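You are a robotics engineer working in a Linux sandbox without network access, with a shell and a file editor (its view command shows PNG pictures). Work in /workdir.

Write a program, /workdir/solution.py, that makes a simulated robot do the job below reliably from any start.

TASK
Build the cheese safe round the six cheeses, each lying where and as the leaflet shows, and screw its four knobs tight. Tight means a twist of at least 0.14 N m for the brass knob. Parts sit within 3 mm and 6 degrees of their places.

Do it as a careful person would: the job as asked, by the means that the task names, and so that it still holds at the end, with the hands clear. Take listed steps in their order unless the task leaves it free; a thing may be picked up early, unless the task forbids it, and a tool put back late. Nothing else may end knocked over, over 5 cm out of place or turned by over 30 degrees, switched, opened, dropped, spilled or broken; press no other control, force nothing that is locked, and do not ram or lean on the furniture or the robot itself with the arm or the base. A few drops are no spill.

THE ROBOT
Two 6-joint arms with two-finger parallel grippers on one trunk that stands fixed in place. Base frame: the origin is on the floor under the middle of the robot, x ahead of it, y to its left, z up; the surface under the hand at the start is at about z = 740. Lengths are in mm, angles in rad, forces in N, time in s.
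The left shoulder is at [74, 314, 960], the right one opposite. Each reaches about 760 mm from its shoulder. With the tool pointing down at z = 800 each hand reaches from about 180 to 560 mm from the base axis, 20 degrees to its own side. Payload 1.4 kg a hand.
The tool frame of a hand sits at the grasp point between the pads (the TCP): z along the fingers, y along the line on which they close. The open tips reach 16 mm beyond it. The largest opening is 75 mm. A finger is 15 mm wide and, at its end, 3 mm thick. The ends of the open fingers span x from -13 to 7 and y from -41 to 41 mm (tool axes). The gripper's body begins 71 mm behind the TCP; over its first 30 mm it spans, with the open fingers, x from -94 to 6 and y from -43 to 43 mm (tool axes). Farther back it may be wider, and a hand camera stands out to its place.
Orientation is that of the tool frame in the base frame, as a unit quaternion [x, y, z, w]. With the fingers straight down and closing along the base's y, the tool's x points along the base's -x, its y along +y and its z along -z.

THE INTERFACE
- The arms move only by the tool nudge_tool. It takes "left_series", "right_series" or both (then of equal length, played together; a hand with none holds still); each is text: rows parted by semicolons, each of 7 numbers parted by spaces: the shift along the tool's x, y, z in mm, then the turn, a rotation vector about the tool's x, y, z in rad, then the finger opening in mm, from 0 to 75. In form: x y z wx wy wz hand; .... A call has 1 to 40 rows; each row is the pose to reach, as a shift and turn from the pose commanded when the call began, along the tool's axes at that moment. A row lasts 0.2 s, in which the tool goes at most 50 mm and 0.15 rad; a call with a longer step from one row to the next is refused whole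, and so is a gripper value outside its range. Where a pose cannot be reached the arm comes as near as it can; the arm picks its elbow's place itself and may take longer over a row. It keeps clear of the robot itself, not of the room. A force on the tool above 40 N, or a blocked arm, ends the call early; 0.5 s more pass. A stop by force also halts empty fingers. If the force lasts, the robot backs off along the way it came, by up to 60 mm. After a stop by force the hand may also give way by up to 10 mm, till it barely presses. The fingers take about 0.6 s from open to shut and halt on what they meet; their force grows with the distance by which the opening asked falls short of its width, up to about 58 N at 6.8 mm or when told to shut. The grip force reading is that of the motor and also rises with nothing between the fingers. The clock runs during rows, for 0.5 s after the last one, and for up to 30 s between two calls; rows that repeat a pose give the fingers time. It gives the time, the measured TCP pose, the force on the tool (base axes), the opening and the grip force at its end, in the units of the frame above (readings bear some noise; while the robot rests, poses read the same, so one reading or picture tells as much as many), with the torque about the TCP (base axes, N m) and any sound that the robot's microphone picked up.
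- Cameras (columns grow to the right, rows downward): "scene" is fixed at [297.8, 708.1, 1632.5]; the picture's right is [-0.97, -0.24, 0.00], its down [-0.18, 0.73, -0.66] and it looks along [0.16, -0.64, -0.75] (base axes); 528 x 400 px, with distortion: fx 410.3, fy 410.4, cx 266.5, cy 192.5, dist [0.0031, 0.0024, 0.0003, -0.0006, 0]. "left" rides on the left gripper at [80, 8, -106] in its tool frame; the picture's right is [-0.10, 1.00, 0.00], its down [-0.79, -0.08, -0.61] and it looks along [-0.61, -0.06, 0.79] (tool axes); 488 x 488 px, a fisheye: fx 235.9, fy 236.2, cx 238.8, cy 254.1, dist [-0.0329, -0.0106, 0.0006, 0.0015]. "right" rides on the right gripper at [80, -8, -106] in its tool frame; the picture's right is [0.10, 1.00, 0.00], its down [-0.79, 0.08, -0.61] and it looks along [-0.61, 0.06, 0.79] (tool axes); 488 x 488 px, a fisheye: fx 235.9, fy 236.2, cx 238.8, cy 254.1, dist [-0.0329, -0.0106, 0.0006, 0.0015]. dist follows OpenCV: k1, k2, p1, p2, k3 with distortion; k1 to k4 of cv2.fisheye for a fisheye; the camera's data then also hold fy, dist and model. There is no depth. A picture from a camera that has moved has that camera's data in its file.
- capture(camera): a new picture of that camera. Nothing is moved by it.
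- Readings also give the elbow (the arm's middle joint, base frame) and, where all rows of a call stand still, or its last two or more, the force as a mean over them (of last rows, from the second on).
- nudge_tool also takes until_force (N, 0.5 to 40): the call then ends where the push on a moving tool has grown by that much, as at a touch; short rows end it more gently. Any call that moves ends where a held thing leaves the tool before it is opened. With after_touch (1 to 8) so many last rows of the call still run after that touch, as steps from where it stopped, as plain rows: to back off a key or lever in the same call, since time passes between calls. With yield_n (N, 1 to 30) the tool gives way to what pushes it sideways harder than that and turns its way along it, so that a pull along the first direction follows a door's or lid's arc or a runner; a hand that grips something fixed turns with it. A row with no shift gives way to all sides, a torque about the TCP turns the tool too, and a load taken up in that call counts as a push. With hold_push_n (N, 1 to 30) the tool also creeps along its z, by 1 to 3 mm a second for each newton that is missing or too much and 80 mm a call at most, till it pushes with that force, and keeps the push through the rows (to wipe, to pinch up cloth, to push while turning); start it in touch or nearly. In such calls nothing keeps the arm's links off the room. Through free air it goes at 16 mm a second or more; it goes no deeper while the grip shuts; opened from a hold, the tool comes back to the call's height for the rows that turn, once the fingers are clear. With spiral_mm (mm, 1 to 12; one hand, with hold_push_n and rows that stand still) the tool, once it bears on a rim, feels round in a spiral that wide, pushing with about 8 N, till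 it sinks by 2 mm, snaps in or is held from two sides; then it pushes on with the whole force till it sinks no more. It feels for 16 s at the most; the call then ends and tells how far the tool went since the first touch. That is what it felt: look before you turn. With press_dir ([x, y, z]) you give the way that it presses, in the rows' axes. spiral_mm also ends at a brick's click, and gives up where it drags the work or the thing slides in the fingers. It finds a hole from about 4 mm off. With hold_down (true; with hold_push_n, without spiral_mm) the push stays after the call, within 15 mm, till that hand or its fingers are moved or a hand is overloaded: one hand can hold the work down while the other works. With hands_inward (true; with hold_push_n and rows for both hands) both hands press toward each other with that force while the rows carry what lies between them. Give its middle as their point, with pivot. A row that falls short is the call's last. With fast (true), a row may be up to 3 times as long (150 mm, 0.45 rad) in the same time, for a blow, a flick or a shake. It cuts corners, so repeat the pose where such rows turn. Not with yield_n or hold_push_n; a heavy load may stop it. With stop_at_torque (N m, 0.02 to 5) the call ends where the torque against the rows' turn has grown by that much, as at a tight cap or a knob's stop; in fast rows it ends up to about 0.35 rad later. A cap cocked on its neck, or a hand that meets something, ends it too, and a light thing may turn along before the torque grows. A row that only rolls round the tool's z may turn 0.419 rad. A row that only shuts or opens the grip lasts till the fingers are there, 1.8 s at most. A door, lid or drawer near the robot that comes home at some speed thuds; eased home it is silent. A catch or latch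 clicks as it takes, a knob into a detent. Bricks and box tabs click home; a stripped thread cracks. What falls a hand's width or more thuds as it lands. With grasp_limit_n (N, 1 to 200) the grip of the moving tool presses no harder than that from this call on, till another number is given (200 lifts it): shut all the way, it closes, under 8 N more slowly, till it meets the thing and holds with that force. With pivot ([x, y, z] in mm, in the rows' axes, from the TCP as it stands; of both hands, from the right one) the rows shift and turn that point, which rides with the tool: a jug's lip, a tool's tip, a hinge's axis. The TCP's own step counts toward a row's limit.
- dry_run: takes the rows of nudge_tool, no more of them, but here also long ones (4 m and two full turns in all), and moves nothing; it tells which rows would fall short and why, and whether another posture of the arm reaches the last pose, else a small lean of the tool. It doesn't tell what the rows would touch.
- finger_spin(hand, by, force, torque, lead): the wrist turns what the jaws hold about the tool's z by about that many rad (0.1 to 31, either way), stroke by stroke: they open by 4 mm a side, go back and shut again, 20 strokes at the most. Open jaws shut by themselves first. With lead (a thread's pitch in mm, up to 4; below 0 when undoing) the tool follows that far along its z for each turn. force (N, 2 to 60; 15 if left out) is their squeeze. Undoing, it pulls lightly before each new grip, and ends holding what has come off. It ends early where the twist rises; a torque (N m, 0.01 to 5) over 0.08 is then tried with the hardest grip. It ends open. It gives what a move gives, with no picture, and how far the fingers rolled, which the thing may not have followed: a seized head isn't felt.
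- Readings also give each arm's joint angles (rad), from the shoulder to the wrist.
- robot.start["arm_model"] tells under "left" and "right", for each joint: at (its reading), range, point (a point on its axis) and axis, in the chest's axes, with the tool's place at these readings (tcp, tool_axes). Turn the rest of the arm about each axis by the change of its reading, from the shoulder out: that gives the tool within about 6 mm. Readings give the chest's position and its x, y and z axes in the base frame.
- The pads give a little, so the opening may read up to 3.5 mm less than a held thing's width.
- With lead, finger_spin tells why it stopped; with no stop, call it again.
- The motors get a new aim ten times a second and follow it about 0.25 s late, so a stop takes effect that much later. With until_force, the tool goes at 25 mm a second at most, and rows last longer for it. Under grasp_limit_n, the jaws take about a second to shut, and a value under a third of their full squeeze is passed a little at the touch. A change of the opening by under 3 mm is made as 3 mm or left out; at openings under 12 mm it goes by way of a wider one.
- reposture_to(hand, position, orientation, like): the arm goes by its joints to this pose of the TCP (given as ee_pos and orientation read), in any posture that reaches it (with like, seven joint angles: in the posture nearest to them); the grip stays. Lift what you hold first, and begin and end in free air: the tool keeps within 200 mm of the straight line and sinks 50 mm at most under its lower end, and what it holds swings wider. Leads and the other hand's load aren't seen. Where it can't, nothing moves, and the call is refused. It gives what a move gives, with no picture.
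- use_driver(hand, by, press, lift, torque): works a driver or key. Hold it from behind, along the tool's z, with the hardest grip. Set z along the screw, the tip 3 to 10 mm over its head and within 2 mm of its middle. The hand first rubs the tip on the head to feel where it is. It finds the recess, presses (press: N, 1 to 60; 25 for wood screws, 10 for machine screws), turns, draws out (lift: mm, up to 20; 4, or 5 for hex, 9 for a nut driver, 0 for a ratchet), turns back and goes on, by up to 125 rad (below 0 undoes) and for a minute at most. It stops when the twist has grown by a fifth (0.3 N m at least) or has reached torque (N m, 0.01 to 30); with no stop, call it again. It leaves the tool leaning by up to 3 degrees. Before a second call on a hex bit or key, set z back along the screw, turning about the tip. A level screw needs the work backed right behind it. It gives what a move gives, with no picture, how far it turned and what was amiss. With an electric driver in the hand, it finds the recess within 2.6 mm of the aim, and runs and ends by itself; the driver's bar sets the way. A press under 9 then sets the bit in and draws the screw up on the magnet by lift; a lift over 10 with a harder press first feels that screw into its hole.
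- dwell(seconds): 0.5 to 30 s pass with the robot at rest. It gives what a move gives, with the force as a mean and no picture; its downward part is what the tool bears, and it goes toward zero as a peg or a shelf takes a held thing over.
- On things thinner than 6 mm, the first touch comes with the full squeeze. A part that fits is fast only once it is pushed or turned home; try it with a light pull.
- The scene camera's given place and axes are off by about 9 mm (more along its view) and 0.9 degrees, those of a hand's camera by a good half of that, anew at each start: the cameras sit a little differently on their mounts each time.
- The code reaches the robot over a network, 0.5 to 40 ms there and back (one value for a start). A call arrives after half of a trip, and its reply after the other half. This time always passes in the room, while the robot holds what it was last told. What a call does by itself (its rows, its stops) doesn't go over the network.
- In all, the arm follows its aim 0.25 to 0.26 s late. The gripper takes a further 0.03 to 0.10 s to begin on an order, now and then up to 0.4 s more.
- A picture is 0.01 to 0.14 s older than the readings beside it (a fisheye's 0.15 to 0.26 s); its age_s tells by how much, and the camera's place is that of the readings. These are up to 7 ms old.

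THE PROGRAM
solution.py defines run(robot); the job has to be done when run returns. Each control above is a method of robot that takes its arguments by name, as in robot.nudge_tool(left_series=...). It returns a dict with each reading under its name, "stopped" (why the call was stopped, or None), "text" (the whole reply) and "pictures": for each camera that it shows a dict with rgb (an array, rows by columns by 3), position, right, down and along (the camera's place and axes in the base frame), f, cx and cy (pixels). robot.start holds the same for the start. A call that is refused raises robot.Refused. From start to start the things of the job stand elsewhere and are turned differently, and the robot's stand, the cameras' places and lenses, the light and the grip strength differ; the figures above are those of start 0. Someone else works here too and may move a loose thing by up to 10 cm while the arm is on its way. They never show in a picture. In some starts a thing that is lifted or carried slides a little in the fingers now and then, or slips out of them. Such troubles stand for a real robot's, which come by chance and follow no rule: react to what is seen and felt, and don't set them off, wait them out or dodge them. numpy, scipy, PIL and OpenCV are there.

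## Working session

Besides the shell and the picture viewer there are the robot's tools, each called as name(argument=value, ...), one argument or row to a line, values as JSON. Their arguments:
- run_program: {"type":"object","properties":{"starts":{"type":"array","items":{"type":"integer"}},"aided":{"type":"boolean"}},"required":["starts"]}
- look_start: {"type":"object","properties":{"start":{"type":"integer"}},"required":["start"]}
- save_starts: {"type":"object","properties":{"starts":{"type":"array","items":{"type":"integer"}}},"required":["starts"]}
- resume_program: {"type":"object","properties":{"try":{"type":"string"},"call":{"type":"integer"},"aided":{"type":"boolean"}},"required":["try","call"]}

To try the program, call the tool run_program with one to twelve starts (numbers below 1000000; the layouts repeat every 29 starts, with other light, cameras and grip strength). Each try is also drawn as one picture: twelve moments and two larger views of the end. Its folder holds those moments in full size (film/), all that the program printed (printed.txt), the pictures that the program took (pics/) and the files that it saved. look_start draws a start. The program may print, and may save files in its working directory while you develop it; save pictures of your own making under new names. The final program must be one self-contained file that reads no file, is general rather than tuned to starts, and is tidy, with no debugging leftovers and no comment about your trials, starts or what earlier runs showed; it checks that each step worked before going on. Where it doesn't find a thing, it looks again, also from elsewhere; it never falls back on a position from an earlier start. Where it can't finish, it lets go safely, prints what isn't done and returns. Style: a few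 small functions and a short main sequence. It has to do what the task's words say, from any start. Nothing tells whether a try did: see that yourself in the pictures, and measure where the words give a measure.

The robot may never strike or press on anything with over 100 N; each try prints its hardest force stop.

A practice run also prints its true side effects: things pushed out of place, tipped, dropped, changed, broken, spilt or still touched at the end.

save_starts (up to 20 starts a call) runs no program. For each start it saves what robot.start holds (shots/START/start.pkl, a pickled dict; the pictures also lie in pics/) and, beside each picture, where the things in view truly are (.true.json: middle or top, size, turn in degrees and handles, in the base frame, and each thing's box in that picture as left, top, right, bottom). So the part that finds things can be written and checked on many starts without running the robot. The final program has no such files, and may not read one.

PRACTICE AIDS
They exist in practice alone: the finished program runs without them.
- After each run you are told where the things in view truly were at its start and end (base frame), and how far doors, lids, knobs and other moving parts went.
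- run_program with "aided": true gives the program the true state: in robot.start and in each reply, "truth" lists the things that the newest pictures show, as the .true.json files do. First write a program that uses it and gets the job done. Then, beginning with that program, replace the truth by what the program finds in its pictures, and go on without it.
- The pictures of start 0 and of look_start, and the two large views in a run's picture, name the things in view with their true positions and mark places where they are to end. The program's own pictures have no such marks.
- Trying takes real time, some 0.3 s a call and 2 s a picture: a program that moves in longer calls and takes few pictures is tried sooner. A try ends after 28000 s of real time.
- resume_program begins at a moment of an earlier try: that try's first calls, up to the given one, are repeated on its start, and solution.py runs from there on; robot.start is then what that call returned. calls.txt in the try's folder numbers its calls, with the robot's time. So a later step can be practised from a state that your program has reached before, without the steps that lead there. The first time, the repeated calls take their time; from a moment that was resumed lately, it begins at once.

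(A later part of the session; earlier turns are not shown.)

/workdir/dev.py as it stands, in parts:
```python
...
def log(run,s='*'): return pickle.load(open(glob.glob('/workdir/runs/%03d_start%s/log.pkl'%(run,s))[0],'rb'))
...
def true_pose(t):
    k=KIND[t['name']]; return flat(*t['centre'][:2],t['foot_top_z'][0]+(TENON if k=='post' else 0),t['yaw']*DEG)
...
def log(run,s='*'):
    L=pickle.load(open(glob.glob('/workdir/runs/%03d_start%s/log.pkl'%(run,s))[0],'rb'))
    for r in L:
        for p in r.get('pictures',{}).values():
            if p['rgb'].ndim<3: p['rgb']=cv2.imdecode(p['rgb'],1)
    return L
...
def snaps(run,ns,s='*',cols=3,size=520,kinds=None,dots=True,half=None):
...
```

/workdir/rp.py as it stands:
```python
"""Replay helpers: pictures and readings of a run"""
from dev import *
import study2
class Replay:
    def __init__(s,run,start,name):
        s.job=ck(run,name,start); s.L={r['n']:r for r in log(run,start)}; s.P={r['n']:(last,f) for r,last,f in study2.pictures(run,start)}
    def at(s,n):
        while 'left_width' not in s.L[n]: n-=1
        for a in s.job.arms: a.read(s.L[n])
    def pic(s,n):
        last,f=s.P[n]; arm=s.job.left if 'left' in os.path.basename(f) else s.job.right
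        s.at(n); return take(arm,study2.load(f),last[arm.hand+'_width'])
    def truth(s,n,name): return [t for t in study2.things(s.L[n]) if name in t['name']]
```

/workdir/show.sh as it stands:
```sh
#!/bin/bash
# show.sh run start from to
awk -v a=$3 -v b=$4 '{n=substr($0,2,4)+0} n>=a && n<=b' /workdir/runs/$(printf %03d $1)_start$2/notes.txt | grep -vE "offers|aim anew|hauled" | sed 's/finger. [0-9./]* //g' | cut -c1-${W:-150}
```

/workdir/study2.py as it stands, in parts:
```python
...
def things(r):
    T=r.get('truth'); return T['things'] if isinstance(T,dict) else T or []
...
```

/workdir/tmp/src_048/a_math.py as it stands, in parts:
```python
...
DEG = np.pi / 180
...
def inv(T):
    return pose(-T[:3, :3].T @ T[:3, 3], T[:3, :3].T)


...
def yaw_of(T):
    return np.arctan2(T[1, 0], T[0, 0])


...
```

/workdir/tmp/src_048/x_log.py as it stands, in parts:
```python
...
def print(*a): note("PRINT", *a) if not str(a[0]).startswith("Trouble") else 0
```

View /workdir/tmp/m.png

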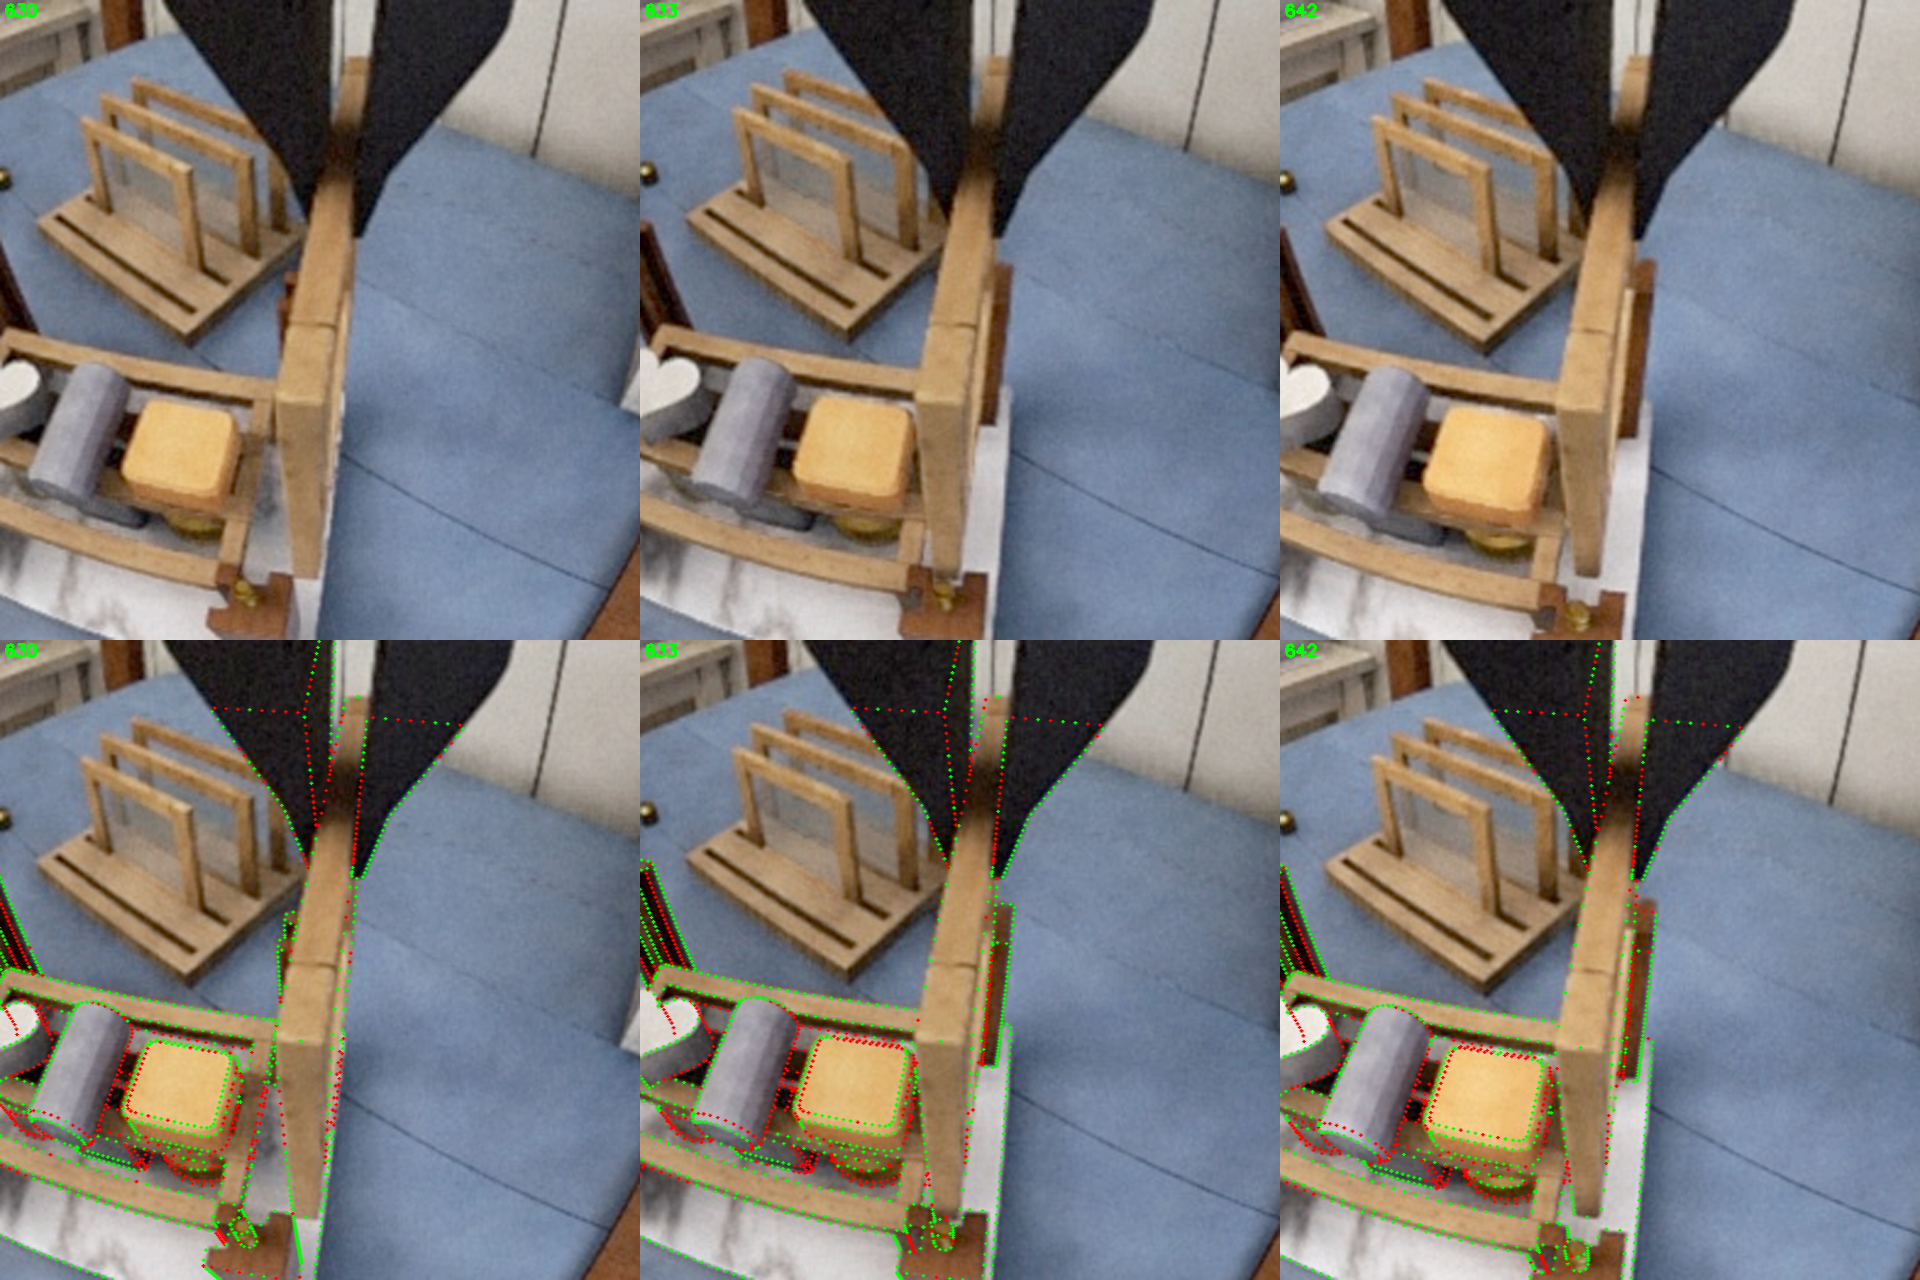

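```bash
cd /workdir; export OMP_NUM_THREADS=1; python -c "
import sys; sys.path.insert(0,'/workdir')
from rp import *
L={r['n']:r for r in log(50,27)}
for n in (630,633,642,652,663,674,684,686,693,703):
    th=study2.things(L[n])
    b=[t for t in th if 'base' in t['name']]
    if not b: continue
    B=true_pose(b[0])
    out=[]
    for t in th:
        if 'post' in t['name'] and 'rack' not in t['name'] and 'holder' not in t['name'] or 'short' in t['name']:
            T=inv(B)@true_pose(t)
            if abs(T[0,3])<130 and abs(T[1,3])<100: out.append((t['name'][:7],np.round(T[:3,3],1).tolist(),round(yaw_of(T)/DEG,1)))
    print(n,out)
print(th[0])
"; W=130 ./show.sh 50 27 440 500 | grep -v "step \|: base\|: shelf" | head -40
```

```text
630 [('grooved', [99.7, 76.6, 24.0], np.float64(180.0)), ('grooved', [-99.2, -75.7, 24.0], np.float64(-90.0)), ('grooved', [100.1, -74.2, 24.0], np.float64(90.0)), ('grooved', [-100.1, 74.2, 24.0], np.float64(-89.0)), ('short g', [-117.5, 0.6, 149.0], np.float64(90.0))]
633 [('grooved', [99.7, 76.6, 24.0], np.float64(180.0)), ('grooved', [-99.2, -75.7, 24.0], np.float64(-90.0)), ('grooved', [100.1, -74.2, 24.0], np.float64(90.0)), ('grooved', [-100.1, 74.2, 24.0], np.float64(-89.0)), ('short g', [-100.0, 0.6, 139.0], np.float64(90.0))]
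642 [('grooved', [99.7, 76.6, 24.0], np.float64(180.0)), ('grooved', [-99.2, -81.6, 24.0], np.float64(-90.0)), ('grooved', [100.1, -74.2, 24.0], np.float64(90.0)), ('grooved', [-100.1, 74.2, 24.0], np.float64(-89.0)), ('short g', [-100.2, -7.5, 130.0], np.float64(90.0))]
652 [('grooved', [99.7, 76.6, 24.0], np.float64(180.0)), ('grooved', [-100.0, -81.1, 24.0], np.float64(-90.0)), ('grooved', [100.1, -74.2, 24.0], np.float64(90.0)), ('grooved', [-100.1, 74.2, 24.0], np.float64(-89.0)), ('short g', [-100.5, -6.1, 128.0], np.float64(90.0))]
663 [('grooved', [99.7, 76.6, 24.0], np.float64(180.0)), ('grooved', [-100.0, -81.1, 24.0], np.float64(-90.0)), ('grooved', [100.1, -74.2, 24.0], np.float64(90.0)), ('grooved', [-100.1, 74.2, 24.0], np.float64(-89.0)), ('short g', [-101.0, -7.0, 125.0], np.float64(90.0))]
674 [('grooved', [99.7, 76.6, 24.0], np.float64(180.0)), ('grooved', [-100.0, -81.1, 24.0], np.float64(-90.0)), ('grooved', [100.1, -74.2, 24.0], np.float64(90.0)), ('grooved', [-100.1, 74.2, 24.0], np.float64(-89.0)), ('short g', [-99.3, -8.0, 124.0], np.float64(90.0))]
684 [('grooved', [99.7, 76.6, 24.0], np.float64(180.0)), ('grooved', [-100.5, -76.1, 24.0], np.float64(-90.0)), ('grooved', [100.1, -74.2, 24.0], np.float64(90.0)), ('grooved', [-100.1, 74.2, 24.0], np.float64(-89.0)), ('short g', [-99.3, -2.2, 126.0], np.float64(90.0))]
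686 [('grooved', [99.7, 76.6, 24.0], np.float64(180.0)), ('grooved', [-99.7, -82.4, 24.0], np.float64(-90.0)), ('grooved', [100.1, -74.2, 24.0], np.float64(90.0)), ('grooved', [-100.1, 74.2, 24.0], np.float64(-89.0)), ('short g', [-99.3, -8.0, 115.0], np.float64(90.0))]
693 [('grooved', [99.7, 76.6, 24.0], np.float64(180.0)), ('grooved', [-100.0, -75.2, 24.0], np.float64(-90.0)), ('grooved', [100.1, -74.2, 24.0], np.float64(90.0)), ('grooved', [-100.1, 74.2, 24.0], np.float64(-89.0)), ('short g', [-99.1, 0.1, 137.0], np.float64(90.0))]
703 [('grooved', [99.7, 76.6, 24.0], np.float64(180.0)), ('grooved', [-99.5, -80.2, 24.0], np.float64(-90.0)), ('grooved', [100.1, -74.2, 24.0], np.float64(90.0)), ('grooved', [-100.1, 74.2, 24.0], np.float64(-89.0)), ('short g', [-99.8, -3.0, 121.0], np.float64(90.0))]
{'name': 'marble base', 'centre': [394.0, -98.0, 752.0], 'size': [240.0, 190.0, 24.0], 'yaw': 121.0, 'tilt': 0, 'foot_top_z': [740.0, 764.0]}
[ 441   786]   see left 0.51: post 0.52/96  
[ 441   786]   in hand [-0.88 -0.06 -0.11  0.33 -1.19 -0.53] lag [0.06 0.01 1.35] 25.5 34.9
[ 443   796]   see left 0.51: post 0.52/129  
[ 443   796]   over [-22.2  -2.9  30.4  -0.1   1.1  -0.3]
[ 445   798]   see left 0.49: post 0.50/129  
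[ 448   803]   try 0 0 [-0.2 -0.2 18.4 -0.   0.1 -0.2]
[ 454   808]   see left 0.48: post 0.50/120  
[ 454   808]    -> [ 1.2 -0.4  8.6 -0.  -0.4 -0. ] [ 0.2  -0.12  0.35]
[ 461   816]   see left 0.46: post 0.47/116  
[ 461   816]   home [ 1.8 -0.5 -0.8  0.  -0.7  0.1] [ 0.82  0.17 -4.13]
[ 464   821]   see left 0.72: post 0.73/128 base 0.62/137 shelf 0.58/260 pyramid 0.19/30 white 0.19/27 yellow 0.12/6 heart 0.61/69
[ 464   821]   left at [ 0.3 -0.3 -0.2  0.1 -0.2 -0.4]
[ 464   821] CHECKPOINT post464
[ 464   821] PICK post 4.98 left tilt 19.98 w 26.0 [411.9 244.2] 0.18 -> [321.  80. 755.   0.   0. 120.] 0.26 20.0
[ 466   828]   see left 0.75: post 0.77/128 post rack 0.82/180  
[ 466   828]   moved [-1.3 -0.6  0.2  0.1 -0.1  0.1]
[ 467   830]   at grasp [ 0.3  0.5  0.3  0.  -0.1 -0.3] lag [ 0.18  0.44 -0.19]
[ 468   832]   grip 25.5 35.3 [-0.02 -0.24  0.  ]
[ 471   835]   see left 0.52: post 0.62/128 WIDE7 0.48 
[ 471   835]   in hand [ 8.9  -0.02  6.02  0.04 -4.08 -0.45] lag [0.89 0.06 2.38] 25.5 35.7
[ 473   840]   see left 0.56: post 0.57/128  
[ 478   847]   over [ 0.7  0.2  3.1  0.  -0.2 -0.2]
[ 479   848]   down [ 0.9  0.4  2.6 -0.  -0.1 -0.2] lag [ 3.23 -0.25 -4.56] tool [  0.6   2.3 105.6 119.3 117.7 -16.3]
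[ 482   852]   see left 0.08: post 0.16/138 WIDE7 0.08 
[ 482   852] TROUBLE the post is not where it should be
[ 486   861] CHECKPOINT look486
[ 486   861] SEARCH post [320.  81. 740.]  [359.3  46.1 752.7 -80.9  46.9 -47.2] 89.97
[ 492   905] CHECKPOINT look492
[ 492   905] SEARCH post [410.  75. 753.] close [358.8  46.4 752.1 -81.3  46.7 -47.5] 90.22
[ 492   905] PICK short 7.23 right tilt 49.97 w 8 [517.1  68.6] 0.63 -> [ 489. -256.  740.   -0.   -0. -150.] 0.26 50.0
[ 495   937]   see right 0.68: short 0.70/76 panel rack 0.78/115 long 0.83/106 short 0.80/135 long 0.78/71  
[ 495   937]   moved [-3.1  0.7  0.   0.3 -0.   0.2]
[ 499   942]   at grasp [-1.3 -1.  -1.3  0.1  0.1  0.1] lag [ 1.04 -0.79  1.08]
[ 500   944]   grip 7.1 47.7 [ 0.29 -0.84 -1.3 ]
```

```bash
cd /workdir; export OMP_NUM_THREADS=1; python -c "
import sys; sys.path.insert(0,'/workdir')
from rp import *
import cv2
L={r['n']:r for r in log(50,27)}
for n in (466,471,473,482):
    print(n,[(t['centre'],t['yaw'],t['tilt'],t['foot_top_z']) for t in study2.things(L[n]) if 'grooved' in t['name'] and t['centre'][1]>30])
snaps(50,[441,471,473],27,cols=3,size=600,kinds=['post'],dots=False)
a=cv2.imread('tmp/m.png')
snaps(50,[441,471,473],27,cols=3,size=600,kinds=['post'])
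b=cv2.imread('tmp/m.png')
cv2.imwrite('tmp/m.png', np.vstack([a,b]))
"; W=130 ./show.sh 50 27 525 552 | grep -v "step \|: base\|: shelf" | tail -16; grep -h "in hand" -B1 runs/050_start27/notes.txt | grep "post 0" | cut -c1-70
```

```text
466 [([415.0, 242.0, 820.0], 69.0, 0, [747.0, 894.0])]
471 [([410.0, 242.0, 852.0], 69.0, 0, [779.0, 926.0])]
473 [([322.0, 79.0, 839.0], 120.0, 4, [765.0, 914.0])]
482 [([412.0, 76.0, 753.0], -60.0, 90, [740.0, 766.0])]
[ 525   975]   touch [ 487.09 -257.73  841.93] [-1.97 -2.43 -6.13]
[ 525   975]   down [-4.7  0.9 -0.5  0.4  0.6  0.5] lag [-1.97 -2.43 -6.13]
[ 528   977]   see right 0.63: short 0.65/107  
[ 528   977]   left at [ 2.7  1.5  0.1 -0.  -0.  -0.3]
[ 528   977] PICK post 8.82 left tilt -10.0 w 26 [358.9  46.5] 90.23 -> [ 300. -382.  755.    0.    0.  180.] 0.26 80.23
[ 531   988]   see left 0.64: post 0.66/95  
[ 531   988]   moved [-1.5 -0.2 -1.8 -0.2  0.1  0.1]
[ 535   994]   at grasp [-0.3  0.  -0.9  0.  -0.2  0.1] lag [ 0.29 -0.42  1.33]
[ 536   995]   grip 25.5 35.2 [0.23 0.05 1.43]
[ 539   999]   see left 0.52: post 0.53/96  
[ 539   999]   in hand [-2.27  0.46 -3.61 -1.91 -2.84  1.16] lag [0.25 0.74 3.46] 25.5 35.2
[ 541  1008]   see left 0.44: post 0.45/96  
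[ 546  1015]   over [ 0.1 -0.   1.9 -0.   0.   0.3]
[ 547  1016]   down [-0.6  0.1  0.1  0.1  0.1  0.3] lag [ 0.87 -0.79  2.88] tool [ -0.2  -5.5  76.1 -77.1  79.2  61.7]
[ 550  1019]   see left 0.25: post 0.26/96  
[ 550  1019] TROUBLE the post is not where it should be
[ 380   694]   see right 0.49: post 0.50/128 finger+ 0.80/42 finger- 0
[ 409   741]   see left 0.48: post 0.50/107 finger+ 0.76/45 finger- 0.
[ 441   786]   see left 0.51: post 0.52/96 finger+ 0.84/44 finger- 0.8
[ 471   835]   see left 0.52: post 0.62/128 finger+ 0.81/50 finger- 0.
[ 539   999]   see left 0.52: post 0.53/96 finger+ 0.76/45 finger- 0.7
[ 570  1114]   see right 0.36: post 0.37/137 finger+ 0.55/44 finger- 0
[ 599  1172]   see right 0.56: post 0.58/120 finger+ 0.63/41 finger- 0
```

View /workdir/tmp/m.png

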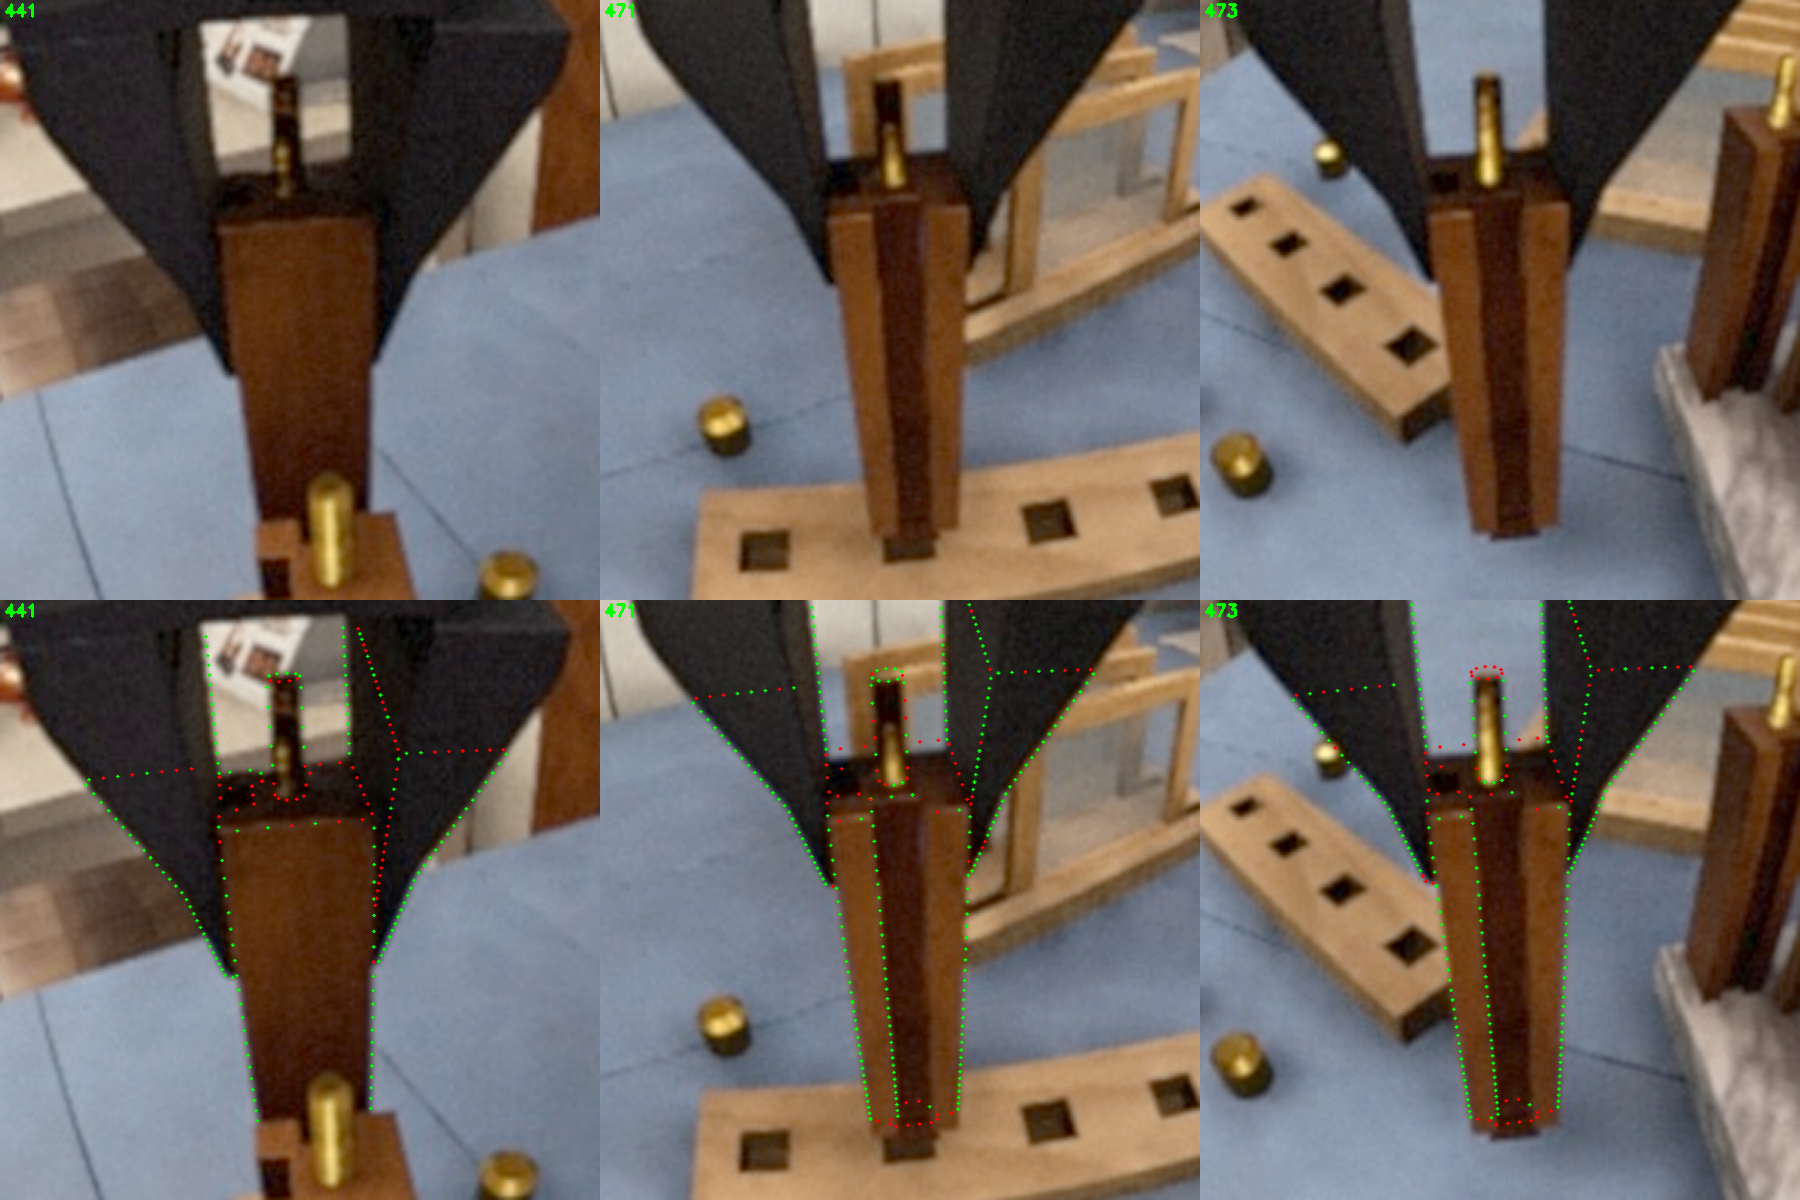

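```bash
cd /workdir; W=150 ./show.sh 50 16 185 300 | grep -v "step \|  see" | head -50; echo; W=170 ./show.sh 50 24 340 415 | grep -v "step " | head -50
```

```text
[ 185   373]   at grasp [-0.5  0.1 -0.3 -0.   0.2 -0. ] lag [0.39 0.36 0.56]
[ 186   375]   grip 45.2 6.6 [-0.1   0.16  0.18]
[ 189   378]   in hand [-0.83 -0.23  0.19 -0.45  0.01  0.15] lag [0.59 0.5  1.68] 45.2 6.7
[ 190   385] !! stopped in row 27 (left hand): the held thing left the tool; the commanded pose is now the measured one []
[ 191   386] trouble stopped in row 27 (left hand): the held thing left the tool; the commanded pose is now the measured one
[ 192   387] TROUBLE stopped in row 27 (left hand): the held thing left the tool; the commanded pose is now the measured one
[ 196   394] CHECKPOINT look196
[ 196   394] SEARCH pyramid [396.   8. 765.]  [396.5   8.4 764.5   0.   -0.3   8. ] 0.25
[ 202   434] CHECKPOINT look202
[ 202   434] SEARCH pyramid [396.   8. 783.] close [397.4   8.7 764.9   0.   -0.    7.8] 0.03
[ 206   444]   inspected pyramid [2.8 1.5 1.9] 3.26 0.81
[ 210   453]   inspected pyramid [2.7 1.7 2. ] 3.32 0.82
[ 214   461]   inspected pyramid [2.7 1.8 1.9] 3.39 0.81
[ 218   470]   inspected pyramid [2.7 1.7 1.8] 3.38 0.81
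[ 222   478]   inspected pyramid [2.7 1.8 1.9] 3.45 0.81
[ 226   486]   inspected pyramid [2.8 1.8 2. ] 3.49 0.83
[ 230   495]   inspected pyramid [2.8 1.8 2. ] 3.53 0.81
[ 234   503]   inspected pyramid [2.8 1.9 1.8] 3.51 0.81
[ 238   512]   inspected pyramid [2.8 1.8 1.7] 3.45 0.8
[ 242   520]   inspected pyramid [2.8 1.8 1.8] 3.51 0.82
[ 246   528]   inspected pyramid [2.8 1.8 2. ] 3.48 0.81
[ 250   537]   inspected pyramid [2.8 1.8 2.1] 3.53 0.81
[ 254   545]   inspected pyramid [2.8 1.8 2. ] 3.5 0.8
[ 258   554]   inspected pyramid [2.8 1.8 2.1] 3.48 0.8
[ 262   562]   inspected pyramid [2.8 1.8 1.9] 3.5 0.81
[ 266   570]   inspected pyramid [2.8 1.9 1.9] 3.49 0.79
[ 270   579]   inspected pyramid [2.8 1.8 1.9] 3.52 0.81
[ 274   587]   inspected pyramid [2.9 1.8 1.9] 3.58 0.81
[ 278   596]   inspected pyramid [2.8 1.8 1.8] 3.5 0.79
[ 282   604]   inspected pyramid [2.8 1.8 2.1] 3.46 0.82
[ 286   612]   inspected pyramid [2.8 1.9 1.9] 3.54 0.8
[ 290   621]   inspected pyramid [2.9 1.9 2. ] 3.59 0.79
[ 294   629]   inspected pyramid [2.9 1.9 2. ] 3.56 0.8
[ 298   638]   inspected pyramid [2.8 1.9 1.9] 3.55 0.81

[ 342   650]   see right 0.76: heart 0.80/61 base 0.82/208 shelf 0.81/430 pyramid 0.41/24 white 0.49/25 yellow 0.55/33  
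[ 342   650]   left at [ 0.7  0.9  0.  -0.   0.   0.6]
[ 342   650] CHECKPOINT log342
[ 342   650] PICK log 2.67 left tilt 9.97 w 32 [328.9 289. ] 0.03 -> [377.5  32.7 820.4   0.    0.  -91.6] 0.26 9.99
[ 345   659]   see left 0.75: log 0.78/82  
[ 345   659]   moved [ 1.9  0.2 -0.   0.   0.  -1.2]
[ 348   664]   at grasp [ 0.2  0.3 -0.3 -0.1  0.1  0.1] lag [1.17 0.95 2.19]
[ 349   666]   grip 31.3 7.6 [0.67 0.95 1.99]
[ 351   669] !! stopped in row 5 (left hand): the held thing left the tool; the commanded pose is now the measured one []
[ 352   670] TROUBLE stopped in row 5 (left hand): the held thing left the tool; the commanded pose is now the measured one
[ 357   680] CHECKPOINT look357
[ 357   680] SEARCH log [332. 289. 740.]  [329.5 292.7 739.9   0.   -0.   -3.4] 0.05
[ 363   704] CHECKPOINT look363
[ 363   704] SEARCH log [330. 293. 754.] close [316.9 295.2 754.4   2.7  83.9  -2.9] 83.95
[ 363   704] PICK log 15.37 left tilt 4.57 w 32 [316.9 295.2] 83.95 -> [354.5 290.  745.7   0.   36.    0. ] 36.0 4.58
[ 365   723]   see left 0.63: log 0.66/82  
[ 365   723]   moved [ 0.2 -0.1 -1.6  0.1  0.   0.1]
[ 369   728]   at grasp [-0.9  0.6  1.2 -0.3 -0.2  0.2] lag [-0.33 -2.13 -5.48]
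[ 370   730]   grip 31.3 7.1 [-1.45 -2.21 -3.54]
[ 373   733]   see left 0.58: log 0.60/73  
[ 373   733]   in hand [ 0.26 -0.04  0.16 -4.1  -0.18  2.76] lag [-0.58  0.88  1.49] 31.3 6.8
[ 375   737]   see left 0.67: log 0.70/73  
[ 380   744]   over [-0.8  0.1  2.2 -0.2 -0.2 -0. ]
[ 381   745]   down [ 0.3  1.3 -0.  -0.2 -0.   0.1] lag [ 0.95 -0.67 -0.27] tool [-8.9  3.2 19.8 96.2 92.5 43.4]
[ 383   748]   left at [ 0.  0.  0.  0. -0. -0.]
[ 387   756] CHECKPOINT look387
[ 387   756] SEARCH log [355. 291. 740.]  [357.3 290.  740.   -0.   -0.    0.4] 0.0
[ 393   780] CHECKPOINT look393
[ 393   780] SEARCH log [357. 290. 754.] close [342.9 290.7 754.8  -0.1  83.9   0.2] 83.93
[ 393   780] PICK log 20.69 left tilt -4.89 w 32 [342.9 290.7] 83.93 -> [331.7 311.  747.4 -73.2   0.1 164.4] 48.0 -4.56
[ 395   799]   see left 0.64: log 0.67/82  
[ 395   799]   moved [-0.1  0.4 -0.5  0.4 -0.   0.1]
[ 398   804]   at grasp [-0.1  0.3 -0.3 -0.1 -0.1  0. ] lag [ 0.62 -0.04 -0.75]
[ 399   806]   grip 30.7 8.3 [ 0.14  0.45 -0.22]
[ 402   808]   see left 0.58: log 0.61/75  
[ 402   808]   in hand [ 0.69 -0.14 -1.06  1.45  0.29 -0.67] lag [-0.25 -0.85  0.98] 30.7 8.5
[ 403   817]   LAG [-7.02 -1.55 -2.08]
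[ 404   817]   see left 0.54: log 0.56/75  
[ 405   819] !! stopped in row 5 (left hand): the arm was blocked (forearm on something outside); the commanded pose is now the measured one []
[ 406   820] TROUBLE stopped in row 5 (left hand): the arm was blocked (forearm on something outside); the commanded pose is now the measured one
[ 407   821] TROUBLE there is no place to set down the log
[ 408   824] TROUBLE there is no place to set down the log
[ 409   827] TROUBLE there is no place to set down the log
[ 410   831] TROUBLE there is no place to set down the log
[ 411   834] TROUBLE there is no place to set down the log
[ 412   837] TROUBLE there is no place to set down the log
[ 412   837] CHECKPOINT failed
[ 415   847] final shelf [   1.1    0.5   23.8   -0.1   -0.1 -179.8]
[ 415   847] final pyramid [-0.9 -0.1 25.1 -0.1  0.   0.2]
[ 415   847] final white [ -53.4   -1.2   24.     0.1   -0.3 -120.3]
```

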